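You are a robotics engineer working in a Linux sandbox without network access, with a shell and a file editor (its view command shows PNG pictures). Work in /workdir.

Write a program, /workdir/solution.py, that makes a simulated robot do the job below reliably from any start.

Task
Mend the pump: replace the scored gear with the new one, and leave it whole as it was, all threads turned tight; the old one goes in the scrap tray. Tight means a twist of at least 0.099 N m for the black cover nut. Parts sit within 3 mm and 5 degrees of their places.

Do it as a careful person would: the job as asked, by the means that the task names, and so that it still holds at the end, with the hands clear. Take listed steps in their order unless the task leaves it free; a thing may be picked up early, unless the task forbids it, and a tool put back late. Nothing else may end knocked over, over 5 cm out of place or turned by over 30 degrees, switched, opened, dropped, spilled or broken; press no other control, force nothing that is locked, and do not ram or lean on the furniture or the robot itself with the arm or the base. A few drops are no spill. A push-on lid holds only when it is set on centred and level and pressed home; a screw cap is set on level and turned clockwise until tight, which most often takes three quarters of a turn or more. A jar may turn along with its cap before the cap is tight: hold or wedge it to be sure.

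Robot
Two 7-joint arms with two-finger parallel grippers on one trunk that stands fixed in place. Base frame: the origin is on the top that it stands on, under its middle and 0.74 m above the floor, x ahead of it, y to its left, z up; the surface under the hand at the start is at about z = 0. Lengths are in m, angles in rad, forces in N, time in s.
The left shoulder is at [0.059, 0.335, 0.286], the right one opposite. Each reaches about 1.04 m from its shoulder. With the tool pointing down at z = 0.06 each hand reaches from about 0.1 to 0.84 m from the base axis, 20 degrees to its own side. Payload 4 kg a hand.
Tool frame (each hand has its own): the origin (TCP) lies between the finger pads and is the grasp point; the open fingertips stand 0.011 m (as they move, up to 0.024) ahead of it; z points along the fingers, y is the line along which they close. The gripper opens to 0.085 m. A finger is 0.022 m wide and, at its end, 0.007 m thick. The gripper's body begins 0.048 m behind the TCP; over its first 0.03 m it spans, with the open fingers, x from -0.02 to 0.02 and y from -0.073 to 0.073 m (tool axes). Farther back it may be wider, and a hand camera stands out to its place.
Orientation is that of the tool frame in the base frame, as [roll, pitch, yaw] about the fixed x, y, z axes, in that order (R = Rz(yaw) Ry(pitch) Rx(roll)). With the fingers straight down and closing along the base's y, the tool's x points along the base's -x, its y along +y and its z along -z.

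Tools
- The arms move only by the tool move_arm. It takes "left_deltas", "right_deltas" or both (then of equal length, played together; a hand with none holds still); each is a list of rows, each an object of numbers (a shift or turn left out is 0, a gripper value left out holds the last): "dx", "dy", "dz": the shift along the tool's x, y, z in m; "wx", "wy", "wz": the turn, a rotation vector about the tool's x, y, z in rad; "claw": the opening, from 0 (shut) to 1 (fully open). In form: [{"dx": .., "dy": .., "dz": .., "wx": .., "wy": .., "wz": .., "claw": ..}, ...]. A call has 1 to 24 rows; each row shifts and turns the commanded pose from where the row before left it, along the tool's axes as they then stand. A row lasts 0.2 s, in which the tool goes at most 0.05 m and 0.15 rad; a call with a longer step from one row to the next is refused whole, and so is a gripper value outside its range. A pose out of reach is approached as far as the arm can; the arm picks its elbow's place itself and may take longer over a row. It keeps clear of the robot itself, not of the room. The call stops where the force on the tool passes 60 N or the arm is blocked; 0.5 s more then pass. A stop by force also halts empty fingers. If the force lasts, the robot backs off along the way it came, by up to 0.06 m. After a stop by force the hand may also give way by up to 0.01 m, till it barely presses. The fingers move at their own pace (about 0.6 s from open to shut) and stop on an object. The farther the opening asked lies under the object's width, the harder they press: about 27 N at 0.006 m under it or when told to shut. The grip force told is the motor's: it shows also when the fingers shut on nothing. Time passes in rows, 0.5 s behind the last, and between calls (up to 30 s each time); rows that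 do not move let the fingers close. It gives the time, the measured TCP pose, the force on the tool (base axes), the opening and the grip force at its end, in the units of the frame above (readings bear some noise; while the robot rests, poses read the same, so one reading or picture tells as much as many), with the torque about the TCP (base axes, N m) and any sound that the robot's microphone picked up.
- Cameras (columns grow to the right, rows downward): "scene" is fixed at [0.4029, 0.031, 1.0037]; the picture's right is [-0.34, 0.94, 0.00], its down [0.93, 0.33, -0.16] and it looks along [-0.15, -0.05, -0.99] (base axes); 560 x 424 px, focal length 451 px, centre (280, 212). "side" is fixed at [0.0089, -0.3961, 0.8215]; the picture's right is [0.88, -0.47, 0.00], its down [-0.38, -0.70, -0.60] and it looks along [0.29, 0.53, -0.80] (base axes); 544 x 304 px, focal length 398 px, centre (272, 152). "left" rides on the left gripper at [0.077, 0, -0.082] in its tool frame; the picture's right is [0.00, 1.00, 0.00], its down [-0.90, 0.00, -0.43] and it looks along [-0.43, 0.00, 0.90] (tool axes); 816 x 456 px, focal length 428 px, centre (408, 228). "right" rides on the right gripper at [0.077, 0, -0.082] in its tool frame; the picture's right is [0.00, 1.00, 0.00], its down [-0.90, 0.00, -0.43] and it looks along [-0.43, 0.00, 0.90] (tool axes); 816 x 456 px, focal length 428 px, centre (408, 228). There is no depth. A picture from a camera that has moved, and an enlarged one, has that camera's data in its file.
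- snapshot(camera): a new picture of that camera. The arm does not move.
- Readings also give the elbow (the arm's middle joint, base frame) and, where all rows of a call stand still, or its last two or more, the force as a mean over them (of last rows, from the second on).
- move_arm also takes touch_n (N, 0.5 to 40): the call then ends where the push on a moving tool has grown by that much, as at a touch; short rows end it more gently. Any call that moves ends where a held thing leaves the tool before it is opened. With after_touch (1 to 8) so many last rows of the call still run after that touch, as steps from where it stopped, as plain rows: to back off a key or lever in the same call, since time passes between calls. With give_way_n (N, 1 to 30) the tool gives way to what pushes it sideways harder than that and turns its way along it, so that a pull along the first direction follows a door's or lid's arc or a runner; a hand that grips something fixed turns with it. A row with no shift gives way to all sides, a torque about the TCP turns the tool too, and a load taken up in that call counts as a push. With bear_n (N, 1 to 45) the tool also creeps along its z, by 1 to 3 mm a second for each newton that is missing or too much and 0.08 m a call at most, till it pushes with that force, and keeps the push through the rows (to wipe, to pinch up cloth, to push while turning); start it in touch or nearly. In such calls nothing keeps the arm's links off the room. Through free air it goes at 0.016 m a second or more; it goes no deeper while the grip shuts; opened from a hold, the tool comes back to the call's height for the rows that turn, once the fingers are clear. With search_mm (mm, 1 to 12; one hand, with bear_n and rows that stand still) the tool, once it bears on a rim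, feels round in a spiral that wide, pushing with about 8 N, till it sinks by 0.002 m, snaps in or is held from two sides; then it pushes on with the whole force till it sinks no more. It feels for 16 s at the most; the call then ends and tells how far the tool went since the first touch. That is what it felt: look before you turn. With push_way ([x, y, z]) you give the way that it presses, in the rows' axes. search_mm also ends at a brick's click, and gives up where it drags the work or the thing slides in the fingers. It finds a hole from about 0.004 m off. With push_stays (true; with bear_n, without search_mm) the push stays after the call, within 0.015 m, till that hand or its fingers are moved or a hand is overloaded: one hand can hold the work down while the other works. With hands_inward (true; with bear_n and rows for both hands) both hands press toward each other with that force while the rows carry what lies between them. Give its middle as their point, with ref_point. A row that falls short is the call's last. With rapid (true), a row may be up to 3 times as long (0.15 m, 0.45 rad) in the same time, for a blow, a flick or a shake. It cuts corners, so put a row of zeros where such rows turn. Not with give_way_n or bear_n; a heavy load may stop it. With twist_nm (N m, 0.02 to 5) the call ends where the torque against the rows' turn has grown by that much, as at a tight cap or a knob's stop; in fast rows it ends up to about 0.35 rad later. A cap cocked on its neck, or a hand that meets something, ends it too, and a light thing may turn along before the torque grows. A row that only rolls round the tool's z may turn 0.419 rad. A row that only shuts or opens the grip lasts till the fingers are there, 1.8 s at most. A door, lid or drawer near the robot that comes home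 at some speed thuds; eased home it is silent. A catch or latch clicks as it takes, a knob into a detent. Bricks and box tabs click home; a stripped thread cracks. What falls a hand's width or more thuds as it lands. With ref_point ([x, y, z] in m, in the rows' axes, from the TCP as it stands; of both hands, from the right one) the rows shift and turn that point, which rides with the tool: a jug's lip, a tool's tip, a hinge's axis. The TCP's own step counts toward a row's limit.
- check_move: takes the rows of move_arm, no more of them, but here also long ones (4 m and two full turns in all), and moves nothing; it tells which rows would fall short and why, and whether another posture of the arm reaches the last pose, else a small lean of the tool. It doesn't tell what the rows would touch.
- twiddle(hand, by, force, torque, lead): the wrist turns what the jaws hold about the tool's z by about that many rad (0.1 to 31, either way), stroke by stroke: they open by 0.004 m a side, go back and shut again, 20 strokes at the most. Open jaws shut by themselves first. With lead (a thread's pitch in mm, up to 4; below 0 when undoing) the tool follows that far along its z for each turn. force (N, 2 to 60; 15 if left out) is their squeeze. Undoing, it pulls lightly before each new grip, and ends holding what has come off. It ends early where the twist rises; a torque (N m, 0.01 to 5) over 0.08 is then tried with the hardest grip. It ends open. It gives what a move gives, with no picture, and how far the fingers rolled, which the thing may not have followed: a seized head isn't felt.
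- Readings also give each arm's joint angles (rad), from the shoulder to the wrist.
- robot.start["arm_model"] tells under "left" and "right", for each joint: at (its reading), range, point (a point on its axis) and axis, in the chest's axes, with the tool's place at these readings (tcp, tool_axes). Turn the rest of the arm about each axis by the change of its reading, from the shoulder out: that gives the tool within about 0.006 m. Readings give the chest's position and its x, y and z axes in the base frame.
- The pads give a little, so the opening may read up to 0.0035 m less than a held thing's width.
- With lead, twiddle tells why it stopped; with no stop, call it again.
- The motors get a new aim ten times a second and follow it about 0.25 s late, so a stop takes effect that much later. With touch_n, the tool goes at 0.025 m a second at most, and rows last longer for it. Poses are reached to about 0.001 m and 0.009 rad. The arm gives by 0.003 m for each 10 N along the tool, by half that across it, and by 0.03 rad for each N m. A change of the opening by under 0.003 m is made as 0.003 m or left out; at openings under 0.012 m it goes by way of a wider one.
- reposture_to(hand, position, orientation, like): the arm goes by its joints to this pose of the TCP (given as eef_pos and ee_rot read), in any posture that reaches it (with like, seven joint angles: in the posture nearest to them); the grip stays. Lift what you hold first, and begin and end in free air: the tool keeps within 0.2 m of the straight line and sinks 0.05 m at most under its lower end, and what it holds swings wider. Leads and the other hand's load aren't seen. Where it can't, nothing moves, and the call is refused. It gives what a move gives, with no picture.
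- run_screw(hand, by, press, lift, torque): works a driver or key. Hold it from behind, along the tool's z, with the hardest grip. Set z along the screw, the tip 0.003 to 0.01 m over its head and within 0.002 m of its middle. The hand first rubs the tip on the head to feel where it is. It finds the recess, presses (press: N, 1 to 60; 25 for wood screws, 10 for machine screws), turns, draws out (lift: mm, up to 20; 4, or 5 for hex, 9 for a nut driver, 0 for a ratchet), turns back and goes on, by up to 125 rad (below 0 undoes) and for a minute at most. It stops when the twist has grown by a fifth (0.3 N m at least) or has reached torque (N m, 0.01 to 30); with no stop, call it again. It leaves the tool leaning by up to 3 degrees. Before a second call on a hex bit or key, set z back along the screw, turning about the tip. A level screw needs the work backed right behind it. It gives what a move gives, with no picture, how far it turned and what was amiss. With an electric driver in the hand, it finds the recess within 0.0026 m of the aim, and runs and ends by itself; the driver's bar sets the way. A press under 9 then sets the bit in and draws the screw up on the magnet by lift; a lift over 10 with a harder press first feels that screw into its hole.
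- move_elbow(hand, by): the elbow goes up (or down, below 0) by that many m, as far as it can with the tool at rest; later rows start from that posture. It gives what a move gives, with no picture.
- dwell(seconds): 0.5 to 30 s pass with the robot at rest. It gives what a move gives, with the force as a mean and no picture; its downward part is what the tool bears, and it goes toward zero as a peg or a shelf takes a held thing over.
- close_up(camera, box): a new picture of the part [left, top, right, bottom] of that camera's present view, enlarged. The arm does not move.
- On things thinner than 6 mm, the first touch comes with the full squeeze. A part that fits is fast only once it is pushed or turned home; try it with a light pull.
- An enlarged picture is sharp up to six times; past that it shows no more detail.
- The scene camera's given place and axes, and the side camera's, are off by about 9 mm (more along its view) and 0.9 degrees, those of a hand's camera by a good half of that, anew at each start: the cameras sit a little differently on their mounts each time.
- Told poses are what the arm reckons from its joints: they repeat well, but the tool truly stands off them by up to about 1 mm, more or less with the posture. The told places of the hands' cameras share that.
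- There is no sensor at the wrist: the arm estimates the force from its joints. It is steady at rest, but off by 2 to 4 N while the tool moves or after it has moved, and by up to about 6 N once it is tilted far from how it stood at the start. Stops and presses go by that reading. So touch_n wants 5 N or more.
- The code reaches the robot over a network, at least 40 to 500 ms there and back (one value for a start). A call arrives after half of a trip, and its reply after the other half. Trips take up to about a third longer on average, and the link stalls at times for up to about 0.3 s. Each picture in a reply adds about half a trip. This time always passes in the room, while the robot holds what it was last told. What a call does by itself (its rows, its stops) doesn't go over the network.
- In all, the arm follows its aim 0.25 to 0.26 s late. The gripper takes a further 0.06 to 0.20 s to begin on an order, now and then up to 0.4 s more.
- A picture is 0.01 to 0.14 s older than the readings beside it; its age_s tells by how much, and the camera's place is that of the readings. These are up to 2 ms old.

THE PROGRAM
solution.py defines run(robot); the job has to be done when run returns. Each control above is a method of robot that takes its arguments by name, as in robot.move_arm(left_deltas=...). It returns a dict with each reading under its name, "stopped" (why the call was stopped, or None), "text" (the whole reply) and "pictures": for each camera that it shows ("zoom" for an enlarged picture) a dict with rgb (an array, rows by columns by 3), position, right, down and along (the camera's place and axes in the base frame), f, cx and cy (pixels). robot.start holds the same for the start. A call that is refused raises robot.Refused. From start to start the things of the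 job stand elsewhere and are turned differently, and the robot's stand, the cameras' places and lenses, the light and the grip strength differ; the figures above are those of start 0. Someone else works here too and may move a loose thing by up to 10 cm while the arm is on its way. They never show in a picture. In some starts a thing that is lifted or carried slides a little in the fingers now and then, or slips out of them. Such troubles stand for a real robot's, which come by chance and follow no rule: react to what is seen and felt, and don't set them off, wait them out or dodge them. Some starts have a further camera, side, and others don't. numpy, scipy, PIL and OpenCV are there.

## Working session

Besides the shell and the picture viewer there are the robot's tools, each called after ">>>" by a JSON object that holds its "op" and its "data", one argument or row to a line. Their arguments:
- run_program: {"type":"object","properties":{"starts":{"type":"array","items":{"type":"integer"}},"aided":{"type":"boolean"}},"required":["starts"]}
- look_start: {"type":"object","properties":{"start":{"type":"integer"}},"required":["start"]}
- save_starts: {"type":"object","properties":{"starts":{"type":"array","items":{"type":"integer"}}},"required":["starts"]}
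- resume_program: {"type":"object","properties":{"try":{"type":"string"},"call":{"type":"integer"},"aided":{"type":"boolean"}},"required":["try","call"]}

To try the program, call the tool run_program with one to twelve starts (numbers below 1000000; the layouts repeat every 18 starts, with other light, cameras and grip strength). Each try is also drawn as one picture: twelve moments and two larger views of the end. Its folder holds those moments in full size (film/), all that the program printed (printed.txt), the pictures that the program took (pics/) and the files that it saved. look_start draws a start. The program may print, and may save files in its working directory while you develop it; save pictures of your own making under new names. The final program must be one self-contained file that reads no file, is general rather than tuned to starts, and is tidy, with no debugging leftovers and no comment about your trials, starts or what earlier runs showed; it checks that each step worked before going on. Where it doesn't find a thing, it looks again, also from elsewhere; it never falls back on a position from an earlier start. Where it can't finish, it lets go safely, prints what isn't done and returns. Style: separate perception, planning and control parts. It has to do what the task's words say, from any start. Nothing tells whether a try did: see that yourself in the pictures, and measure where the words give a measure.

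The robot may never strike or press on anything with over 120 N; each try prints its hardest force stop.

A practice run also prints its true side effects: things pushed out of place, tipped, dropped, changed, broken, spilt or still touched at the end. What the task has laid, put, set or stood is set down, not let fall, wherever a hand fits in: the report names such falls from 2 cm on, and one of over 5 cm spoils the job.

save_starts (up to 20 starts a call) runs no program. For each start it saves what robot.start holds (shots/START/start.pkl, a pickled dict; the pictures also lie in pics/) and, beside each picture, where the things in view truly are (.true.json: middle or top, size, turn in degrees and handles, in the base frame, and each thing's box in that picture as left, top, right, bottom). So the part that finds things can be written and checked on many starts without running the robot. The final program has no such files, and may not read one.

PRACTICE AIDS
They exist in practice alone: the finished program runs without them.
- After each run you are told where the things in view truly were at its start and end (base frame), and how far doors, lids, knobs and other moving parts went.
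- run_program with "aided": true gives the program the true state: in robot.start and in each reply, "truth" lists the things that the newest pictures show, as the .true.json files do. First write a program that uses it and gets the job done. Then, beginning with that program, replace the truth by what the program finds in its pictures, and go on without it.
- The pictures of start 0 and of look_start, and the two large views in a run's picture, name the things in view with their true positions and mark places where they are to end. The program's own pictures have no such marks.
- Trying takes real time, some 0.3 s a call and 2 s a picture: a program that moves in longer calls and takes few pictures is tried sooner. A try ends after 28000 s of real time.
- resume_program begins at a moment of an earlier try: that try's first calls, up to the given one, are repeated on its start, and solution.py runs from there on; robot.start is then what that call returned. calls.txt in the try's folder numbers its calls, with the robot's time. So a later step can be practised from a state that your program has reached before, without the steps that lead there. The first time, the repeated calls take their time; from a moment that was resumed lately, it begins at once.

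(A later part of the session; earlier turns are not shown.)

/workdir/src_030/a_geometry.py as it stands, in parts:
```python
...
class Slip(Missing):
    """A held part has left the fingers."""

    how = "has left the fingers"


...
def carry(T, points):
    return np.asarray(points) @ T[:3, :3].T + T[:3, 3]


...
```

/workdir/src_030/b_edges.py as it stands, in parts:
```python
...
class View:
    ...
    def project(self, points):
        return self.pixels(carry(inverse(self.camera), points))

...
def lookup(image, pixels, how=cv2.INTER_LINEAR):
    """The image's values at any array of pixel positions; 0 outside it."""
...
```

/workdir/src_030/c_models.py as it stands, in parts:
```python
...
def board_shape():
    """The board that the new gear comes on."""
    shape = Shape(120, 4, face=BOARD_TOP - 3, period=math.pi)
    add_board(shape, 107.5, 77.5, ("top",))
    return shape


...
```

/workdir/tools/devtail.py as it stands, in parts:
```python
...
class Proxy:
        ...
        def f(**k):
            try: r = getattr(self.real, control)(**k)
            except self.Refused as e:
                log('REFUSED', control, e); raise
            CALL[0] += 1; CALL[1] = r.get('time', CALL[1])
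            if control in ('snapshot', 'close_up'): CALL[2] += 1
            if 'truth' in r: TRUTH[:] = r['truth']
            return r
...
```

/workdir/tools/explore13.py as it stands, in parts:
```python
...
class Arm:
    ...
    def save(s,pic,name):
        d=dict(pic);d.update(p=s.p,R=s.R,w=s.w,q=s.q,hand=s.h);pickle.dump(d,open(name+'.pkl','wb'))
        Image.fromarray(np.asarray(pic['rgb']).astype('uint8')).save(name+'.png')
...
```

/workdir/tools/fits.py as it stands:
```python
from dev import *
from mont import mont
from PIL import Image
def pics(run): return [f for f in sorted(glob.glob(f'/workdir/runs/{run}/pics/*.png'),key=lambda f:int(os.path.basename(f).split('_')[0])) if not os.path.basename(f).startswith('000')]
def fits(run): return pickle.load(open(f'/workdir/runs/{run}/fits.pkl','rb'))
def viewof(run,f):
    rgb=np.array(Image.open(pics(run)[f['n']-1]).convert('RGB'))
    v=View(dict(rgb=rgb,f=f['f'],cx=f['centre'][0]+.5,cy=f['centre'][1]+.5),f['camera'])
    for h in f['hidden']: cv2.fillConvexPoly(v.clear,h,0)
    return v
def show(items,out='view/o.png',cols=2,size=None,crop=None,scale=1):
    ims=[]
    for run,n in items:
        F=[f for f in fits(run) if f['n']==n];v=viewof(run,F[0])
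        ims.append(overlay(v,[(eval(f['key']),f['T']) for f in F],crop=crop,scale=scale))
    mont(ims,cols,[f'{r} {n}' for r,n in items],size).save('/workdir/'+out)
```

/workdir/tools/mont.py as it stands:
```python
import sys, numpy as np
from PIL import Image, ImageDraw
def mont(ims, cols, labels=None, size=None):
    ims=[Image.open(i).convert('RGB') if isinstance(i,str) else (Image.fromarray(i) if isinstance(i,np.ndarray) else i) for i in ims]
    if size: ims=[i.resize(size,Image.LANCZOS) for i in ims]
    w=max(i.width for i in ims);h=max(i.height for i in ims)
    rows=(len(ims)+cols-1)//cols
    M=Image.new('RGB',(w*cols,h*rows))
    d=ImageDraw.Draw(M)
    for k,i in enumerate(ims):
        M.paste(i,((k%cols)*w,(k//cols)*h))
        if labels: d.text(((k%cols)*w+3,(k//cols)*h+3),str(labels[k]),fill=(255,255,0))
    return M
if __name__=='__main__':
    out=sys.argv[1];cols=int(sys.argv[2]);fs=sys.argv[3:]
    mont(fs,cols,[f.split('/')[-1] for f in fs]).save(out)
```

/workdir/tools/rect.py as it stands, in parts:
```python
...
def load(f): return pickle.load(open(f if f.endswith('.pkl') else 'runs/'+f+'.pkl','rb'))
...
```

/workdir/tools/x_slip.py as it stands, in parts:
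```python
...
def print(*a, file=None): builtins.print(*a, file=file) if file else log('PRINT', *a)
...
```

>>> {"op": "run_program", "data": {
  "starts": [69,70,71,72,73,74,75,76,77,78],
  "aided": true
}}

```text
start 69: the program ran to its end; ended at 1118 s after 569 calls; force stops 0; side effects: none; picture: runs/030_start69/film.png
truly, at the start (base frame, m): drive gear middle [0.223, -0.11, 0.075], turned -72.0 degrees; new gear middle [0.127, 0.112, 0.037], turned -21.0 degrees; gear cover middle [0.223, -0.085, 0.082], turned -90.0 degrees; black cover nut middle [0.223, -0.038, 0.082], turned -90.0 degrees; black cover nut middle [0.185, -0.132, 0.082], turned -90.0 degrees; black cover nut middle [0.261, -0.132, 0.082], turned -90.0 degrees; scrap tray top [0.248, -0.276, 0.004], turned -82.0 degrees; gear pump leaflet middle [0.528, -0.034, 0.133], turned -90.0 degrees; blue work t-shirt middle [0.194, -0.564, 0.039], its own corners (two of the hem, then the upper outer ends) [[0.075, -0.508, 0.002], [0.15, -0.541, 0.002], [0.175, -0.63, 0.001], [0.126, -0.436, 0.001]], the middle of its top edge [0.313, -0.586, 0.002], 14% lying open; crane pump handle middle [0.751, -0.281, 0.374], turned to -0.0 degrees (shut 0.0, open 40.0); scrap tray middle [0.248, -0.276, 0.015], turned -82.0 degrees; gear pump body middle [0.223, -0.089, 0.051], turned -90.0 degrees; oil pump board middle [0.223, -0.089, 0.011], turned -90.0 degrees
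truly, at the end (base frame, m): drive gear middle [0.223, -0.111, 0.075], turned -72.0 degrees; new gear middle [0.223, -0.079, 0.067], turned -18.0 degrees; gear cover middle [0.223, -0.086, 0.082], turned -90.0 degrees; black cover nut middle [0.223, -0.039, 0.082], turned 143.0 degrees; black cover nut middle [0.185, -0.133, 0.082], turned -95.0 degrees; black cover nut middle [0.261, -0.133, 0.082], turned 145.0 degrees; scored gear middle [0.247, -0.277, 0.027], turned -84.0 degrees; scrap tray top [0.248, -0.276, 0.004], turned -82.0 degrees; crane pump handle middle [0.751, -0.281, 0.374], turned to -0.0 degrees (shut 0.0, open 40.0); folded work t-shirt middle [0.445, 0.363, 0.029], turned -89.0 degrees; folded work t-shirt middle [0.438, 0.361, 0.009], turned -91.0 degrees
truly, parts that move: crane pump handle turns from 0 (shut) to 40 (open) degrees: -0 at the start, -0 to -0 on the way, -0 at the end
['cov'] 567 1109s PRINT The pump is mended.

start 70: the program ran to its end; ended at 1401 s after 636 calls; force stops 0; side effects: idler scored was dropped, not set down; picture: runs/030_start70/film.png
truly, at the start (base frame, m): drive gear middle [0.223, -0.11, 0.075], turned -72.0 degrees; new gear middle [0.137, 0.13, 0.037], turned -15.0 degrees; gear cover middle [0.223, -0.085, 0.082], turned -90.0 degrees; black cover nut middle [0.223, -0.038, 0.082], turned -90.0 degrees; black cover nut middle [0.185, -0.132, 0.082], turned -90.0 degrees; black cover nut middle [0.261, -0.132, 0.082], turned -90.0 degrees; scrap tray top [0.269, -0.281, 0.004], turned -87.0 degrees; gear pump leaflet middle [0.528, -0.034, 0.133], turned -90.0 degrees; blue work t-shirt middle [0.194, -0.564, 0.039], its own corners (two of the hem, then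 the upper outer ends) [[0.075, -0.508, 0.002], [0.15, -0.541, 0.002], [0.175, -0.63, 0.001], [0.126, -0.436, 0.001]], the middle of its top edge [0.313, -0.586, 0.002], 14% lying open; crane pump handle middle [0.751, -0.281, 0.374], turned to -0.0 degrees (shut 0.0, open 40.0); gear pump body middle [0.223, -0.089, 0.051], turned -90.0 degrees; oil pump board middle [0.223, -0.089, 0.011], turned -90.0 degrees; gear board middle [0.226, 0.104, 0.007], turned -90.0 degrees
truly, at the end (base frame, m): drive gear middle [0.222, -0.11, 0.075], turned -69.0 degrees; new gear middle [0.221, -0.078, 0.067], turned -20.0 degrees; gear cover middle [0.222, -0.085, 0.082], turned -90.0 degrees; black cover nut middle [0.252, 0.014, 0.006], turned -156.0 degrees; black cover nut middle [0.379, 0.02, 0.006], turned -90.0 degrees; black cover nut middle [0.38, 0.074, 0.006], turned -90.0 degrees; scored gear middle [0.27, -0.282, 0.027], turned -87.0 degrees; scrap tray top [0.269, -0.281, 0.004], turned -87.0 degrees; folded work t-shirt middle [0.445, 0.363, 0.029], turned -89.0 degrees; folded work t-shirt middle [0.438, 0.361, 0.009], turned -91.0 degrees
truly, parts that move: crane pump handle turns from 0 (shut) to 40 (open) degrees: -0 at the start, -0 to -0 on the way, -0 at the end
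['sco', 'new', 'new', 'cov', 'fir'] ot at.

start 71: the program ran to its end; ended at 1308 s after 655 calls; force stops 0; side effects: none; picture: runs/030_start71/film.png
truly, at the start (base frame, m): drive gear middle [0.294, 0.031, 0.075], turned -72.0 degrees; new gear middle [0.251, 0.241, 0.037], turned -177.0 degrees; gear cover middle [0.294, 0.056, 0.082], turned -90.0 degrees; black cover nut middle [0.294, 0.103, 0.082], turned -90.0 degrees; black cover nut middle [0.256, 0.009, 0.082], turned -90.0 degrees; black cover nut middle [0.332, 0.009, 0.082], turned -90.0 degrees; scrap tray top [0.332, -0.168, 0.004], turned -100.0 degrees; gear pump leaflet middle [0.599, 0.108, 0.133], turned -90.0 degrees; gear pump body middle [0.294, 0.052, 0.051], turned -90.0 degrees; gear board middle [0.296, 0.245, 0.007], turned -90.0 degrees; oil pump board middle [0.294, 0.052, 0.011], turned -90.0 degrees; scrap tray middle [0.332, -0.168, 0.015], turned -100.0 degrees; blue work t-shirt middle [0.265, -0.423, 0.039], its own corners (two of the hem, then the upper outer ends) [[0.145, -0.367, 0.002], [0.22, -0.399, 0.002], [0.245, -0.489, 0.001], [0.197, -0.295, 0.001]], the middle of its top edge [0.384, -0.445, 0.002], 14% lying open; folded work t-shirt middle [0.516, 0.505, 0.029], turned -89.0 degrees; folded work t-shirt middle [0.508, 0.503, 0.009], turned -91.0 degrees
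truly, at the end (base frame, m): drive gear middle [0.293, 0.034, 0.075], turned -71.0 degrees; new gear middle [0.293, 0.065, 0.067], turned -163.0 degrees; gear cover middle [0.293, 0.058, 0.082], turned -90.0 degrees; black cover nut middle [0.293, 0.105, 0.082], turned 141.0 degrees; black cover nut middle [0.255, 0.011, 0.082], turned 140.0 degrees; black cover nut middle [0.331, 0.011, 0.082], turned -159.0 degrees; scored gear middle [0.332, -0.169, 0.027], turned -100.0 degrees; scrap tray top [0.332, -0.168, 0.004], turned -100.0 degrees; blue work t-shirt middle [0.265, -0.423, 0.039], its own corners (two of the hem, then the upper outer ends) [[0.145, -0.367, 0.002], [0.22, -0.399, 0.002], [0.245, -0.489, 0.001], [0.197, -0.295, 0.001]], the middle of its top edge [0.384, -0.445, 0.002], 14% lying open; folded work t-shirt middle [0.516, 0.505, 0.029], turned -89.0 degrees; folded work t-shirt middle [0.508, 0.503, 0.009], turned -91.0 degrees
['sec', 'sec', 'thi', 'cov'] 653 1299s PRINT The pump is mended.

start 72: the program ran to its end; ended at 1470 s after 679 calls; force stops 0; side effects: none; picture: runs/030_start72/film.png
truly, at the start (base frame, m): drive gear middle [0.294, 0.031, 0.075], turned -72.0 degrees; new gear middle [0.22, 0.214, 0.037], turned 87.0 degrees; gear cover middle [0.294, 0.056, 0.082], turned -90.0 degrees; black cover nut middle [0.294, 0.103, 0.082], turned -90.0 degrees; black cover nut middle [0.256, 0.009, 0.082], turned -90.0 degrees; black cover nut middle [0.332, 0.009, 0.082], turned -90.0 degrees; scrap tray top [0.339, -0.168, 0.004], turned -79.0 degrees; gear pump leaflet middle [0.599, 0.108, 0.133], turned -90.0 degrees; gear pump body middle [0.294, 0.052, 0.051], turned -90.0 degrees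; scrap tray middle [0.339, -0.168, 0.015], turned -79.0 degrees; gear board middle [0.296, 0.245, 0.007], turned -90.0 degrees; oil pump board middle [0.294, 0.052, 0.011], turned -90.0 degrees; blue work t-shirt middle [0.265, -0.423, 0.039], its own corners (two of the hem, then the upper outer ends) [[0.145, -0.367, 0.002], [0.22, -0.399, 0.002], [0.245, -0.489, 0.001], [0.197, -0.295, 0.001]], the middle of its top edge [0.384, -0.445, 0.002], 14% lying open
truly, at the end (base frame, m): drive gear middle [0.295, 0.032, 0.075], turned -71.0 degrees; new gear middle [0.296, 0.063, 0.067], turned 89.0 degrees; gear cover middle [0.296, 0.056, 0.082], turned -90.0 degrees; black cover nut middle [0.295, 0.103, 0.082], turned 139.0 degrees; black cover nut middle [0.257, 0.009, 0.082], turned 140.0 degrees; black cover nut middle [0.333, 0.009, 0.082], turned -39.0 degrees; scored gear middle [0.34, -0.169, 0.027], turned -80.0 degrees; scrap tray top [0.339, -0.168, 0.004], turned -79.0 degrees; blue work t-shirt middle [0.265, -0.423, 0.039], its own corners (two of the hem, then the upper outer ends) [[0.145, -0.367, 0.002], [0.22, -0.399, 0.002], [0.245, -0.489, 0.001], [0.197, -0.295, 0.001]], the middle of its top edge [0.384, -0.445, 0.002], 14% lying open; folded work t-shirt middle [0.516, 0.505, 0.029], turned -89.0 degrees
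['sco', 'sco', 'thi', 'thi'] 677 1459s PRINT The pump is mended.

start 73: the program ran to its end; ended at 1685 s after 686 calls; force stops 0; side effects: none; picture: runs/030_start73/film.png
truly, at the start (base frame, m): drive gear middle [0.294, 0.031, 0.075], turned -72.0 degrees; new gear middle [0.195, 0.256, 0.037], turned 80.0 degrees; gear cover middle [0.294, 0.056, 0.082], turned -90.0 degrees; black cover nut middle [0.294, 0.103, 0.082], turned -90.0 degrees; black cover nut middle [0.256, 0.009, 0.082], turned -90.0 degrees; black cover nut middle [0.332, 0.009, 0.082], turned -90.0 degrees; scrap tray top [0.343, -0.149, 0.004], turned -87.0 degrees; scrap tray middle [0.343, -0.149, 0.015], turned -87.0 degrees; gear pump leaflet middle [0.599, 0.107, 0.133], turned -90.0 degrees; gear pump body middle [0.294, 0.052, 0.051], turned -90.0 degrees; gear board middle [0.296, 0.245, 0.007], turned -90.0 degrees; oil pump board middle [0.294, 0.052, 0.011], turned -90.0 degrees; blue work t-shirt middle [0.264, -0.423, 0.039], its own corners (two of the hem, then the upper outer ends) [[0.145, -0.367, 0.002], [0.22, -0.399, 0.002], [0.245, -0.489, 0.001], [0.197, -0.295, 0.001]], the middle of its top edge [0.384, -0.445, 0.002], 14% lying open
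truly, at the end (base frame, m): drive gear middle [0.293, 0.03, 0.075], turned -72.0 degrees; new gear middle [0.293, 0.062, 0.067], turned 90.0 degrees; gear cover middle [0.293, 0.055, 0.082], turned -90.0 degrees; black cover nut middle [0.293, 0.102, 0.082], turned 137.0 degrees; black cover nut middle [0.255, 0.008, 0.082], turned 140.0 degrees; black cover nut middle [0.331, 0.008, 0.082], turned 139.0 degrees; scored gear middle [0.341, -0.153, 0.027], turned 172.0 degrees; scrap tray top [0.341, -0.162, 0.004], turned -80.0 degrees; blue work t-shirt middle [0.264, -0.423, 0.039], its own corners (two of the hem, then the upper outer ends) [[0.145, -0.367, 0.002], [0.22, -0.399, 0.002], [0.245, -0.489, 0.001], [0.197, -0.295, 0.001]], the middle of its top edge [0.384, -0.445, 0.002], 14% lying open; folded work t-shirt middle [0.516, 0.504, 0.029], turned -89.0 degrees
['sco', 'sco'] 684 1673s PRINT The pump is mended.

start 74: the program ran to its end; ended at 1407 s after 671 calls; force stops 0; side effects: none; picture: runs/030_start74/film.png
truly, at the start (base frame, m): drive gear middle [0.294, 0.031, 0.075], turned -72.0 degrees; new gear middle [0.266, 0.265, 0.037], turned -171.0 degrees; gear cover middle [0.294, 0.056, 0.082], turned -90.0 degrees; black cover nut middle [0.294, 0.103, 0.082], turned -90.0 degrees; black cover nut middle [0.256, 0.009, 0.082], turned -90.0 degrees; black cover nut middle [0.332, 0.009, 0.082], turned -90.0 degrees; scrap tray top [0.351, -0.16, 0.004], turned -106.0 degrees; gear pump leaflet middle [0.6, 0.111, 0.133], turned -89.0 degrees; scrap tray middle [0.351, -0.16, 0.015], turned -106.0 degrees; gear board middle [0.296, 0.245, 0.007], turned -90.0 degrees; gear pump body middle [0.294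, 0.052, 0.051], turned -90.0 degrees; oil pump board middle [0.294, 0.052, 0.011], turned -90.0 degrees; blue work t-shirt middle [0.265, -0.423, 0.039], its own corners (two of the hem, then the upper outer ends) [[0.145, -0.367, 0.002], [0.22, -0.399, 0.002], [0.245, -0.489, 0.001], [0.197, -0.295, 0.001]], the middle of its top edge [0.384, -0.445, 0.002], 14% lying open; folded work t-shirt middle [0.516, 0.505, 0.029], turned -89.0 degrees; folded work t-shirt middle [0.508, 0.503, 0.009], turned -91.0 degrees
truly, at the end (base frame, m): drive gear middle [0.295, 0.033, 0.075], turned -72.0 degrees; new gear middle [0.295, 0.065, 0.067], turned -163.0 degrees; gear cover middle [0.295, 0.057, 0.082], turned -90.0 degrees; black cover nut middle [0.295, 0.104, 0.082], turned 142.0 degrees; black cover nut middle [0.257, 0.01, 0.082], turned 21.0 degrees; black cover nut middle [0.333, 0.011, 0.082], turned -98.0 degrees; scored gear middle [0.351, -0.161, 0.027], turned -69.0 degrees; scrap tray top [0.351, -0.16, 0.004], turned -106.0 degrees; blue work t-shirt middle [0.265, -0.423, 0.039], its own corners (two of the hem, then the upper outer ends) [[0.145, -0.367, 0.002], [0.22, -0.399, 0.002], [0.245, -0.489, 0.001], [0.197, -0.295, 0.001]], the middle of its top edge [0.384, -0.445, 0.002], 14% lying open; folded work t-shirt middle [0.516, 0.505, 0.029], turned -89.0 degrees; folded work t-shirt middle [0.508, 0.503, 0.009], turned -91.0 degrees
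['sec', 'sec', 'cov', 'cov', 'sco'] 669 1397s PRINT The pump is mended.

start 75: the program ran to its end; ended at 1194 s after 599 calls; force stops 0; side effects: none; picture: runs/030_start75/film.png
truly, at the start (base frame, m): drive gear middle [0.294, -0.039, 0.075], turned -72.0 degrees; new gear middle [0.25, 0.219, 0.037], turned 163.0 degrees; gear cover middle [0.294, -0.015, 0.082], turned -90.0 degrees; black cover nut middle [0.294, 0.033, 0.082], turned -90.0 degrees; black cover nut middle [0.256, -0.061, 0.082], turned -90.0 degrees; black cover nut middle [0.332, -0.061, 0.082], turned -90.0 degrees; scrap tray top [0.325, -0.243, 0.004], turned -89.0 degrees; gear pump body middle [0.294, -0.018, 0.051], turned -90.0 degrees; scrap tray middle [0.325, -0.243, 0.015], turned -89.0 degrees; gear pump leaflet middle [0.599, 0.037, 0.133], turned -90.0 degrees; gear board middle [0.296, 0.175, 0.007], turned -90.0 degrees; oil pump board middle [0.294, -0.018, 0.011], turned -90.0 degrees; crane pump handle middle [0.822, -0.21, 0.374], turned to -0.0 degrees (shut 0.0, open 40.0); blue work t-shirt middle [0.265, -0.494, 0.039], its own corners (two of the hem, then the upper outer ends) [[0.145, -0.437, 0.002], [0.22, -0.47, 0.002], [0.245, -0.56, 0.001], [0.197, -0.366, 0.001]], the middle of its top edge [0.384, -0.515, 0.002], 14% lying open
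truly, at the end (base frame, m): drive gear middle [0.293, -0.038, 0.075], turned -73.0 degrees; new gear middle [0.294, -0.007, 0.067], turned 162.0 degrees; gear cover middle [0.293, -0.014, 0.082], turned -90.0 degrees; black cover nut middle [0.293, 0.033, 0.082], turned 144.0 degrees; black cover nut middle [0.255, -0.061, 0.082], turned 143.0 degrees; black cover nut middle [0.331, -0.061, 0.082], turned 143.0 degrees; scored gear middle [0.324, -0.244, 0.027], turned -89.0 degrees; scrap tray top [0.325, -0.243, 0.004], turned -89.0 degrees; folded work t-shirt middle [0.516, 0.434, 0.029], turned -89.0 degrees; folded work t-shirt middle [0.508, 0.432, 0.009], turned -91.0 degrees; blue work t-shirt middle [0.265, -0.494, 0.039], its own corners (two of the hem, then the upper outer ends) [[0.145, -0.437, 0.002], [0.22, -0.47, 0.002], [0.245, -0.56, 0.001], [0.197, -0.366, 0.001]], the middle of its top edge [0.384, -0.515, 0.002], 14% lying open
truly, parts that move: crane pump handle turns from 0 (shut) to 40 (open) degrees: -0 at the start, -0 to -0 on the way, -0 at the end
['cov', 'sco', 'sco'] 597 1185s PRINT The pump is mended.

start 76: the program ran to its end; ended at 2074 s after 962 calls; force stops 0; side effects: none; picture: runs/030_start76/film.png
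truly, at the start (base frame, m): drive gear middle [0.294, -0.039, 0.075], turned -72.0 degrees; new gear middle [0.2, 0.168, 0.037], turned 67.0 degrees; gear cover middle [0.294, -0.015, 0.082], turned -90.0 degrees; black cover nut middle [0.294, 0.033, 0.082], turned -90.0 degrees; black cover nut middle [0.256, -0.061, 0.082], turned -90.0 degrees; black cover nut middle [0.332, -0.061, 0.082], turned -90.0 degrees; scrap tray top [0.297, -0.247, 0.004], turned -116.0 degrees; gear pump leaflet middle [0.599, 0.037, 0.133], turned -90.0 degrees; gear board middle [0.296, 0.175, 0.007], turned -90.0 degrees; gear pump body middle [0.294, -0.018, 0.051], turned -90.0 degrees; scrap tray middle [0.297, -0.247, 0.015], turned -116.0 degrees; oil pump board middle [0.294, -0.018, 0.011], turned -90.0 degrees; crane pump handle middle [0.822, -0.21, 0.374], turned to -0.0 degrees (shut 0.0, open 40.0); blue work t-shirt middle [0.265, -0.494, 0.039], its own corners (two of the hem, then the upper outer ends) [[0.145, -0.437, 0.002], [0.22, -0.47, 0.002], [0.245, -0.56, 0.001], [0.197, -0.366, 0.001]], the middle of its top edge [0.384, -0.515, 0.002], 14% lying open; folded work t-shirt middle [0.516, 0.434, 0.029], turned -89.0 degrees; folded work t-shirt middle [0.508, 0.432, 0.009], turned -91.0 degrees
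truly, at the end (base frame, m): drive gear middle [0.294, -0.04, 0.075], turned -73.0 degrees; new gear middle [0.294, -0.009, 0.067], turned 55.0 degrees; gear cover middle [0.294, -0.016, 0.082], turned -90.0 degrees; black cover nut middle [0.256, -0.062, 0.082], turned -99.0 degrees; black cover nut middle [0.294, 0.032, 0.082], turned -98.0 degrees; black cover nut middle [0.332, -0.062, 0.082], turned 140.0 degrees; scored gear middle [0.297, -0.247, 0.027], turned -152.0 degrees; scrap tray top [0.297, -0.247, 0.004], turned -116.0 degrees; folded work t-shirt middle [0.516, 0.434, 0.029], turned -89.0 degrees; folded work t-shirt middle [0.508, 0.432, 0.009], turned -91.0 degrees; blue work t-shirt middle [0.265, -0.494, 0.039], its own corners (two of the hem, then the upper outer ends) [[0.145, -0.437, 0.002], [0.22, -0.47, 0.002], [0.245, -0.56, 0.001], [0.197, -0.366, 0.001]], the middle of its top edge [0.384, -0.515, 0.002], 14% lying open; crane pump handle middle [0.822, -0.21, 0.374], turned to -0.0 degrees (shut 0.0, open 40.0)
truly, parts that move: crane pump handle turns from 0 (shut) to 40 (open) degrees: -0 at the start, -0 to -0 on the way, -0 at the end
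['cov', 'sco', 'new', 'new', 'cov', 'sec'] 960 2065s PRINT The pump is mended.

start 77: the program ran to its end; ended at 1514 s after 690 calls; force stops 0; side effects: none; picture: runs/030_start77/film.png
truly, at the start (base frame, m): drive gear middle [0.223, -0.11, 0.075], turned -72.0 degrees; new gear middle [0.147, 0.151, 0.037], turned 88.0 degrees; gear cover middle [0.223, -0.085, 0.082], turned -90.0 degrees; black cover nut middle [0.223, -0.038, 0.082], turned -90.0 degrees; black cover nut middle [0.185, -0.132, 0.082], turned -90.0 degrees; black cover nut middle [0.261, -0.132, 0.082], turned -90.0 degrees; scrap tray top [0.265, -0.312, 0.004], turned -118.0 degrees; gear pump leaflet middle [0.528, -0.034, 0.133], turned -90.0 degrees; crane pump handle middle [0.751, -0.281, 0.374], turned to -0.0 degrees (shut 0.0, open 40.0); blue work t-shirt middle [0.194, -0.564, 0.039], its own corners (two of the hem, then the upper outer ends) [[0.075, -0.508, 0.002], [0.15, -0.541, 0.002], [0.175, -0.63, 0.001], [0.126, -0.436, 0.001]], the middle of its top edge [0.313, -0.586, 0.002], 14% lying open; crane release valve middle [0.826, -0.206, 0.18], turned to 0.0 degrees (shut 0.0, open 90.0); scrap tray middle [0.265, -0.312, 0.015], turned -118.0 degrees; gear pump body middle [0.223, -0.089, 0.051], turned -90.0 degrees
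truly, at the end (base frame, m): drive gear middle [0.224, -0.11, 0.075], turned -71.0 degrees; new gear middle [0.224, -0.078, 0.067], turned 90.0 degrees; gear cover middle [0.224, -0.085, 0.082], turned -89.0 degrees; black cover nut middle [0.223, -0.038, 0.082], turned -100.0 degrees; black cover nut middle [0.186, -0.132, 0.082], turned -100.0 degrees; black cover nut middle [0.262, -0.132, 0.082], turned -39.0 degrees; scored gear middle [0.266, -0.313, 0.027], turned -82.0 degrees; scrap tray top [0.265, -0.312, 0.004], turned -118.0 degrees; folded work t-shirt middle [0.445, 0.363, 0.029], turned -89.0 degrees; crane pump handle middle [0.751, -0.281, 0.374], turned to -0.0 degrees (shut 0.0, open 40.0); folded work t-shirt middle [0.438, 0.361, 0.009], turned -91.0 degrees
truly, parts that move: crane pump handle turns from 0 (shut) to 40 (open) degrees: -0 at the start, -0 to -0 on the way, -0 at the end; crane release valve turns from 0 (shut) to 90 (open) degrees: 0 at the start, 0 to 0 on the way, 0 at the end
['thi', 'cov', 'fir'] 688 1501s PRINT The pump is mended.

start 78: the program ran to its end; ended at 1295 s after 582 calls; force stops 0; side effects: none; picture: runs/030_start78/film.png
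truly, at the start (base frame, m): drive gear middle [0.294, -0.039, 0.075], turned -72.0 degrees; new gear middle [0.242, 0.163, 0.037], turned 38.0 degrees; gear cover middle [0.294, -0.015, 0.082], turned -90.0 degrees; black cover nut middle [0.294, 0.033, 0.082], turned -90.0 degrees; black cover nut middle [0.256, -0.061, 0.082], turned -90.0 degrees; black cover nut middle [0.332, -0.061, 0.082], turned -90.0 degrees; scrap tray top [0.277, -0.211, 0.004], turned -84.0 degrees; gear pump body middle [0.294, -0.018, 0.051], turned -90.0 degrees; gear pump leaflet middle [0.599, 0.037, 0.133], turned -90.0 degrees; gear board middle [0.296, 0.175, 0.007], turned -90.0 degrees; oil pump board middle [0.294, -0.018, 0.011], turned -90.0 degrees; scrap tray middle [0.277, -0.211, 0.015], turned -84.0 degrees; blue work t-shirt middle [0.264, -0.494, 0.039], its own corners (two of the hem, then the upper outer ends) [[0.145, -0.437, 0.002], [0.22, -0.47, 0.002], [0.245, -0.56, 0.001], [0.197, -0.366, 0.001]], the middle of its top edge [0.384, -0.516, 0.002], 14% lying open
truly, at the end (base frame, m): drive gear middle [0.294, -0.041, 0.075], turned -72.0 degrees; new gear middle [0.294, -0.008, 0.067], turned 18.0 degrees; gear cover middle [0.294, -0.016, 0.082], turned -90.0 degrees; black cover nut middle [0.294, 0.032, 0.082], turned 143.0 degrees; black cover nut middle [0.256, -0.062, 0.082], turned 144.0 degrees; black cover nut middle [0.332, -0.062, 0.082], turned 145.0 degrees; scored gear middle [0.279, -0.213, 0.027], turned -84.0 degrees; scrap tray top [0.277, -0.211, 0.004], turned -84.0 degrees; folded work t-shirt middle [0.516, 0.434, 0.029], turned -89.0 degrees; blue work t-shirt middle [0.264, -0.494, 0.039], its own corners (two of the hem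, then the upper outer ends) [[0.145, -0.437, 0.002], [0.22, -0.47, 0.002], [0.245, -0.56, 0.001], [0.197, -0.366, 0.001]], the middle of its top edge [0.384, -0.516, 0.002], 14% lying open; folded work t-shirt middle [0.508, 0.432, 0.009], turned -91.0 degrees; crane pump handle middle [0.822, -0.211, 0.374], turned to -0.0 degrees (shut 0.0, open 40.0)
truly, parts that move: crane pump handle turns from 0 (shut) to 40 (open) degrees: -0 at the start, -0 to -0 on the way, -0 at the end
['sco', 'sco'] 580 1283s PRINT The pump is mended.
```

```bash
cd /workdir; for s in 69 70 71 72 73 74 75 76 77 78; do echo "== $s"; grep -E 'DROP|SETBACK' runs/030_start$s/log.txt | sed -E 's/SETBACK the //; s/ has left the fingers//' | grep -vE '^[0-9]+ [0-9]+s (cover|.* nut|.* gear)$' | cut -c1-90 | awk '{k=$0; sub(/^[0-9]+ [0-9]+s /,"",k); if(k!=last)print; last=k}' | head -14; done
```

```text
== 69
222 457s DROP cover (363.8 -91.6 22.1) y-0.0 t0.1
305 574s cover is not where it was
== 70
221 550s cover does not come out
254 600s DROP scored gear (268.8 -280.0 77.9) y20.1 t0.1
297 694s DROP new gear (165.9 24.5 121.1) y19.7 t0.2
316 741s DROP new gear (173.3 -7.6 121.2) y21.5 t0.5
328 765s new gear is not where it was
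380 858s DROP cover (221.1 -88.8 84.9) y0.0 t0.4
420 923s DROP first nut (221.2 -37.1 121.2) y-119.7 t0.4
432 946s first nut can't be got at
== 71
142 311s DROP second nut (213.3 -90.5 22.0) y119.8 t0.3
166 353s DROP second nut (444.7 -91.5 22.6) y59.5 t0.2
253 535s DROP third nut (384.5 -79.1 3.4) y120.1 t0.2
319 658s DROP cover (294.2 53.2 82.4) y-0.1 t0.5
== 72
238 530s DROP scored gear (293.6 63.7 64.8) y18.0 t0.1
254 556s DROP scored gear (294.4 63.6 99.5) y19.2 t0.4
461 972s DROP third nut (349.0 -3.9 121.6) y-75.0 t0.3
512 1078s DROP third nut (415.5 -45.7 27.4) y110.3 t30.0
543 1149s right hand did not get where it was sent
== 73
235 553s DROP scored gear (292.6 64.2 94.5) y-18.0 t0.1
256 598s DROP scored gear (331.7 -114.1 121.4) y-15.5 t2.3
281 739s scored gear can't be got at
344 918s scored gear is not where it was
== 74
140 327s DROP second nut (404.5 -42.3 120.7) y127.6 t0.1
155 355s second nut can't be got at
193 435s DROP second nut (204.7 -157.2 78.6) y-59.8 t120.2
291 641s DROP cover (295.8 51.7 104.8) y-0.0 t0.5
311 669s DROP cover (436.3 53.1 78.9) y0.0 t0.2
352 733s DROP scored gear (351.8 -159.9 33.9) y2.5 t0.2
== 75
218 470s DROP cover (293.3 -18.6 89.9) y0.0 t0.1
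253 514s DROP scored gear (293.7 -7.1 89.6) y-18.1 t0.1
273 543s DROP scored gear (323.9 -242.7 48.6) y-17.0 t0.1
== 76
221 466s DROP cover (436.0 -18.2 50.4) y0.0 t0.2
259 526s DROP scored gear (293.5 -8.5 109.6) y17.9 t0.1
322 727s DROP new gear (233.2 62.0 120.9) y25.1 t0.3
341 766s DROP new gear (293.8 -81.4 121.7) y53.9 t0.3
387 839s DROP cover (363.6 -105.8 121.6) y0.1 t0.1
423 887s first nut is not where it was
496 1052s second nut is not where it was
520 1099s DROP second nut (328.2 -78.4 121.5) y153.6 t0.4
585 1230s second nut can't be got at
589 1242s second nut is not where it was
693 1483s right hand did not get where it was sent
754 1621s second nut can't be got at
== 77
201 495s DROP third nut (295.5 -193.8 118.6) y158.5 t0.4
217 525s third nut can't be got at
248 588s third nut is not where it was
310 696s DROP cover (222.6 -89.7 96.1) y0.0 t0.1
416 860s DROP first nut (308.4 -143.6 121.8) y174.9 t0.3
426 877s first nut can't be got at
== 78
237 544s DROP scored gear (294.0 -9.1 104.5) y17.9 t0.1
252 568s DROP scored gear (293.5 -8.8 59.5) y18.6 t0.1
```

```bash
cd /workdir && c(){ awk -v a=$2 -v b=$3 '$1+0>=a && $1+0<=b' runs/030_start$1/log.txt | grep -vE 'PRINT|loose' | sed -E 's/ err \[[^]]*\] \[[^]]*\]//; s/ n [0-9]+ mv/ mv/; s/  +/ /g' | cut -c1-${4:-165}; }; c 70 212 232; echo ...; c 70 250 272
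```

```text
212 537s l move 13 (223.9 -93.3 146.5) y-89.8 t0.2 w 40.6 ff 0 F [ 0 -1 0] q [0.2 0.5] 
213 537s fit#64 pump(True) (224.1 -88.1 0.5) y0.2 t0.2 sup 0.83 mv [0.4 0.2 0.1] 0.0 TRUE [224. -89. 51.] -90.0 0
214 537s fit#65 cover() (223.9 -88.5 68.5) y0.2 t0.0 sup 0.83 mv [-0.1 -0. 0. ] 0.0 TRUE [224. -85. 82.] -90.0 0
215 540s l move 2 (223.7 -93.0 137.4) y-89.9 t0.2 w 40.6 ff 0 F [-1 1 -1] q [0.2 0.5] 
216 540s fit#66 cover() (224.1 -88.3 68.5) y0.1 t0.0 sup 0.82 mv [ 0.2 0.2 -0. ] -0.1 TRUE [224. -85. 82.] -90.0 0
217 543s l move 7 tou 8 (223.9 -93.1 102.6) y-90.0 t0.1 w 40.6 ff 0 F [ 0 -1 2] q [0.2 0.5] 
218 545s l move 2 (224.0 -93.6 103.1) y-90.0 t0.1 w 26.1 ff 24 F [-1 -1 2] q [0.2 0.5] 
219 546s l move 9 tou 25 (221.8 -93.7 104.3) y-90.0 t0.6 w 26.1 ff 24 F [-3 0 1] q [0.2 0.5] STOP stopped in row 1 (left hand): the force on the tool changed by as m
220 548s l move 1 (221.9 -93.7 104.2) y-90.0 t0.6 w 40.2 ff 0 F [-1 -1 0] q [0.2 0.5] 
221 550s l move 2 (223.2 -93.8 146.0) y-90.0 t0.1 w 40.2 ff 0 F [-1 0 -1] q [0.2 0.5] 
221 550s SETBACK the cover does not come out
221 550s STEP 4 taking off the cover
222 551s l move 1 (223.0 -93.7 145.4) y-90.0 t0.0 w 40.2 ff 0 F [-1 0 -1] q [0.2 0.5] 
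223 552s l move 2 (225.5 -93.3 145.6) y-90.0 t0.0 w 40.2 ff 0 F [-2 -1 0] q [0.2 0.5] 
224 552s fit#67 pump(True) (221.4 -88.6 0.6) y-0.1 t0.3 sup 0.81 mv [-2.6 -0.2 0.1] -0.2 TRUE [221. -89. 51.] -90.0 0
225 552s fit#68 cover() (221.7 -88.4 68.6) y0.0 t0.0 sup 0.73 mv [-0.1 0.1 -0. ] 0.2 TRUE [222. -85. 82.] -90.0 0
226 555s l move 2 (222.2 -93.7 137.0) y-90.0 t0.0 w 40.2 ff 0 F [-1 1 1] q [0.2 0.5] 
227 555s fit#69 cover() (221.7 -88.5 68.6) y-0.0 t0.0 sup 0.73 mv [-0. -0. -0.] -0.0 TRUE [222. -85. 82.] -90.0 0
228 558s l move 7 tou 8 (222.2 -93.1 102.8) y-90.0 t0.0 w 39.8 ff 0 F [-2 -1 0] q [0.2 0.5] 
229 560s l move 2 (221.8 -93.1 103.1) y-90.0 t0.1 w 26.1 ff 24 F [-3 -1 1] q [0.2 0.5] 
230 563s l move 9 tou 25 (221.7 -93.7 144.0) y-90.0 t0.0 w 26.1 ff 24 F [-3 0 -4] q [0.2 0.5] 
231 564s l move 1 (221.3 -93.4 156.5) y-90.0 t0.0 w 26.1 ff 24 F [-1 -1 -4] q [0.2 0.5] 
232 566s l move 5 (364.8 -92.1 154.9) y-90.0 t0.0 w 26.1 ff 24 F [-2 0 -2] q [0.2 0.8] 
...
250 594s l move 1 (221.6 -77.8 173.6) y-71.7 t0.2 w 12.9 ff 24 F [-1 0 -4] q [0.3 0.2] 
251 596s l move 7 (268.1 -279.9 173.1) y-69.1 t0.4 w 12.9 ff 24 F [-1 0 -3] q [0.3 0.1] 
252 596s fit#76 gear() (268.0 -280.1 120.8) y20.7 t0.2 sup 0.85 mv [ 0.2 0.4 -0.4] -0.3 TRUE [ 268. -280. 144.] -87.0 0
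253 596s fit#77 tray() (268.1 -280.7 0.0) y91.3 t0.0 sup 0.63 mv [ 0.4 -0.4 -0. ] -1.4 TRUE [ 269. -281. 15.] -87.0 0
254 600s l move 3 (268.8 -280.0 130.2) y-69.6 t0.2 w 20.3 ff 0 F [0 0 1] q [0.3 0.1] 
254 600s DROP scored gear (268.8 -280.0 77.9) y20.1 t0.1
254 600s SETBACK the scored gear has left the fingers
255 601s l move 1 (268.5 -279.7 146.1) y-69.6 t0.2 w 20.3 ff 0 F [-1 0 -1] q [0.3 0.1] 
256 603s l move 1 (268.6 -279.9 146.2) y-69.6 t0.2 w 84.6 ff 0 F [-1 0 -1] q [0.3 0.1] 
257 607s l move 18 (329.9 -1.1 360.2) y179.9 t25.3 w 84.6 ff 0 F [-1 0 -1] q [-0.2 2.3] 
262 632s l move 5 (399.8 130.0 360.6) y-179.9 t25.4 w 84.6 ff 0 F [-2 1 -2] q [-0.2 2.7] 
264 632s fit#83 gear() (268.0 -280.0 5.0) y9.2 t0.1 sup 0.77 mv [0.4 0.3 0.8] 0.2 TRUE [ 268. -280. 27.] -99.0 0
265 636s l move 1 (399.7 129.6 360.5) y-179.9 t25.4 w 19.5 ff 0 F [-2 1 -2] q [-0.2 2.7] 
266 636s STEP 5 scrapping the scored gear
267 638s l move 1 (399.7 129.6 360.5) y-179.9 t25.4 w 22.6 ff 0 F [-2 1 -2] q [-0.2 2.7] 
268 642s l move 18 (267.1 -280.0 145.1) y-71.8 t0.4 w 22.6 ff 0 F [-1 1 0] q [0.3 0.1] 
269 642s fit#85 tray() (269.2 -280.6 -0.0) y92.8 t0.0 sup 0.74 mv [ 1. 0.1 -0. ] 1.5 TRUE [ 269. -281. 15.] -87.0 0
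270 642s fit#86 gear() (268.2 -279.7 4.0) y9.1 t0.0 sup 0.84 mv [-0.6 0.4 -0. ] -1.5 TRUE [ 268. -280. 27.] -99.0 0
271 646s l move 5 (268.4 -279.8 81.1) y-71.8 t0.1 w 22.6 ff 0 F [-1 -1 0] q [0.3 0.1] 
272 646s fit#87 gear() (268.4 -279.9 4.0) y9.0 t0.0 sup 0.80 mv [ 0.2 -0.2 -0. ] -0.1 TRUE [ 268. -280. 27.] -99.0 0
```

```bash
cd /workdir && c(){ awk -v a=$2 -v b=$3 '$1+0>=a && $1+0<=b' runs/030_start$1/log.txt | grep -vE 'PRINT|loose|w 8[45]' | sed -E 's/ err \[[^]]*\] \[[^]]*\]//; s/ n [0-9]+ mv/ mv/; s/  +/ /g; s/ q \[[^]]*\]//; s/ board .*//' | cut -c1-${4:-150}; }; c 73 256 346 | grep -E 'fit#|SETB|GRASP|tou|ff [1-9]'
```

```text
256 598s SETBACK the scored gear has left the fingers
279 736s fit#101 gear() (229.6 -101.3 21.1) y74.1 t90.2 sup 0.85 mv [ 0.4 -1. 0.2] 0.1 TRUE [235. -78. 19.] -11.0 90
281 739s SETBACK the scored gear can't be got at
281 739s GRASP scored gear (230.0 -100.0 19.3) y74.1 t90.2 None 0.0s
281 739s GRASP scored gear (230.0 -100.0 19.3) y74.1 t90.2 cramped ('left', '(231.7 -86.5 31.2) y-75.0 t0.0') 0.1s
284 746s fit#103 gear() (230.0 -100.6 19.3) y74.4 t90.2 sup 0.82 mv [-0.1 -0.7 -0. ] 0.2 TRUE [235. -78. 19.] -11.0 90
284 746s GRASP scored gear (230.0 -100.6 19.3) y74.4 t90.2 cramped ('left', '(233.6 -86.3 31.2) y-60.0 t0.0') 0.1s
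286 749s fit#104 gear() (230.3 -100.3 19.3) y74.3 t90.2 sup 0.78 mv [0.3 0.3 0. ] -0.0 TRUE [235. -78. 19.] -11.0 90
287 752s l move 9 tou 8 (233.8 -86.0 31.4) y-60.1 t0.2 w 59.6 ff 0 F [-1 1 1] 
288 755s l move 2 (233.6 -86.6 32.9) y-60.1 t0.1 w 42.0 ff 34 F [-2 1 4] 
289 757s l move 5 (232.9 -85.8 154.7) y-60.1 t0.1 w 42.0 ff 35 F [ 0 0 -1] 
290 761s l move 16 (436.4 164.2 152.9) y60.3 t0.3 w 42.0 ff 34 F [ 0 -1 -2] 
292 764s l move 8 (437.2 163.2 54.1) y60.3 t0.3 w 42.0 ff 35 F [ 0 -1 -1] 
293 768s l move 12 tou 7 (437.4 162.3 33.1) y60.3 t0.3 w 42.0 ff 34 F [-1 0 2] STOP stopped in row 12 (left hand): the force on the tool changed by as
308 819s fit#114 gear() (448.3 168.1 19.6) y-124.6 t89.9 sup 0.77 mv [0.2 0.2 0.1] 0.3 TRUE [429. 161. 19.] 109.0 90
313 828s fit#116 gear() (448.6 168.6 19.2) y-124.5 t89.9 sup 0.81 mv [ 0.2 0.4 -0. ] 0.1 TRUE [429. 161. 19.] 109.0 90
315 830s fit#117 gear() (449.0 169.4 19.2) y-124.5 t89.9 sup 0.87 mv [ 0.4 0.8 -0. ] -0.0 TRUE [429. 161. 19.] 109.0 90
316 834s l move 10 tou 8 (433.2 163.3 28.5) y-161.4 t25.1 w 50.0 ff 0 F [0 1 2] 
317 836s l move 2 (433.4 163.4 28.8) y-160.9 t25.2 w 36.9 ff 34 F [0 1 1] 
318 838s l move 5 (432.7 163.5 153.8) y-160.9 t25.0 w 36.9 ff 34 F [ 0 1 -1] 
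319 842s l move 12 (400.5 163.7 420.4) y-161.0 t0.3 w 36.9 ff 35 F [-1 -1 -1] 
320 850s l repo 0 (420.0 400.2 439.4) y10.0 t0.3 w 36.9 ff 35 F [ 0 0 -1] 
321 855s l move 18 (201.4 -138.9 152.3) y-59.9 t34.8 w 36.9 ff 34 F [-2 0 -1] 
323 859s l move 8 (200.5 -138.5 49.0) y-59.9 t34.8 w 36.9 ff 34 F [-1 0 0] 
324 862s l move 12 tou 7 (200.8 -139.5 28.6) y-59.9 t35.0 w 36.9 ff 35 F [-1 1 4] 
337 905s fit#123 gear() (192.7 -134.4 0.9) y18.3 t0.2 sup 0.85 mv [ 0.1 -0.5 -0.7] -0.0 TRUE [ 195. -134. 23.] 162.0 0
342 916s fit#125 gear() (193.7 -133.7 -0.0) y18.7 t0.0 sup 0.92 mv [ 1. 0.3 -0. ] 0.4 TRUE [ 195. -134. 23.] 162.0 0
344 918s fit#126 gear() (193.6 -133.6 -0.0) y18.4 t0.0 sup 0.00 mv [-0.1 0. -0. ] -0.3 TRUE [ 125. -100. 23.] 162.0 0
344 918s SETBACK the scored gear is not where it was
```

```bash
cd /workdir/tools && python - <<'E'
from fits import *
run='030_start70';F=[f for f in fits(run) if f['key']=='board_shape()' and f['load'] is None]
ns=sorted({f['n'] for f in F});f=[f for f in F if f['n']==ns[1]][0]
v=viewof(run,f);H=f['hand'];ims=[]
# rectify onto planes x=+8 and x=0 of the hand: y across, z up
for x in (8e-3,):
    y,z=np.meshgrid(np.arange(-45,45,.1)*1e-3,np.arange(30,-30,-.1)*1e-3)
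    im=lookup(v.rgb,v.project(carry(H,np.dstack([np.full_like(y,x),y,z]))));im=(255*(im/255)**.45).astype('u1')
    for k in range(-40,45,5): cv2.line(im,(450+k*10,590),(450+k*10,600 if k%10 else 575),(255,255,0),1)
    for k in range(-25,30,5): cv2.line(im,(0,300-k*10),(10 if k%10 else 25,300-k*10),(255,255,0),1)
    for s in (1,-1): cv2.rectangle(im,(450+s*100,300+243-60),(450+s*260,300+243-380),(255,0,0),1)
    ims.append(im)
Image.fromarray(np.hstack(ims)).save('/workdir/view/o.png');print(len(f['hidden']))
E
```

```text
6
```

View /workdir/view/o.png

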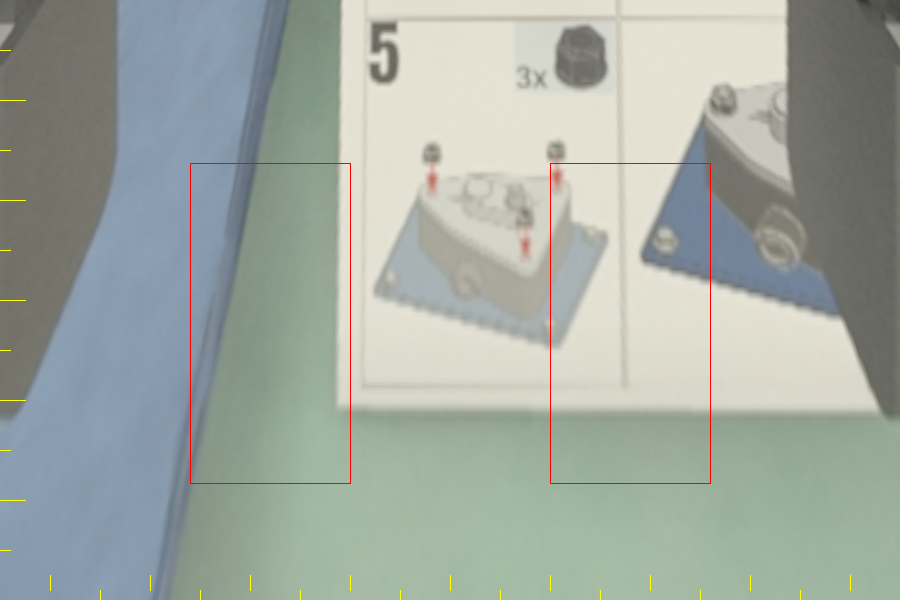

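```bash
cd /workdir/tools && python - <<'E'
from fits import *
run='030_start70';F=[f for f in fits(run) if f['key']=='board_shape()' and f['load'] is None]
ns=sorted({f['n'] for f in F});f=[f for f in F if f['n']==ns[2]][0]
v=viewof(run,f);H=f['hand'];ims=[]
for x in (7e-3,):
    y,z=np.meshgrid(np.arange(-45,45,.1)*1e-3,np.arange(30,-30,-.1)*1e-3)
    im=lookup(v.rgb,v.project(carry(H,np.dstack([np.full_like(y,x),y,z]))));im=(255*(im/255)**.45).astype('u1')
    for k in range(-40,45,5): cv2.line(im,(450+k*10,590),(450+k*10,600 if k%10 else 575),(255,255,0),1)
    for s in (1,-1): cv2.rectangle(im,(450+s*100,300+243-60),(450+s*260,300+243-380),(255,0,0),1)
    ims.append(cv2.resize(im,None,fx=.7,fy=.7))
st=pickle.load(open(sorted(glob.glob('/workdir/shots/*/start.pkl'))[0],'rb'))
Image.fromarray(np.hstack(ims)).save('/workdir/view/o.png');print(ns[:4])
E
```

```text
[9, 13, 15, 78]
```

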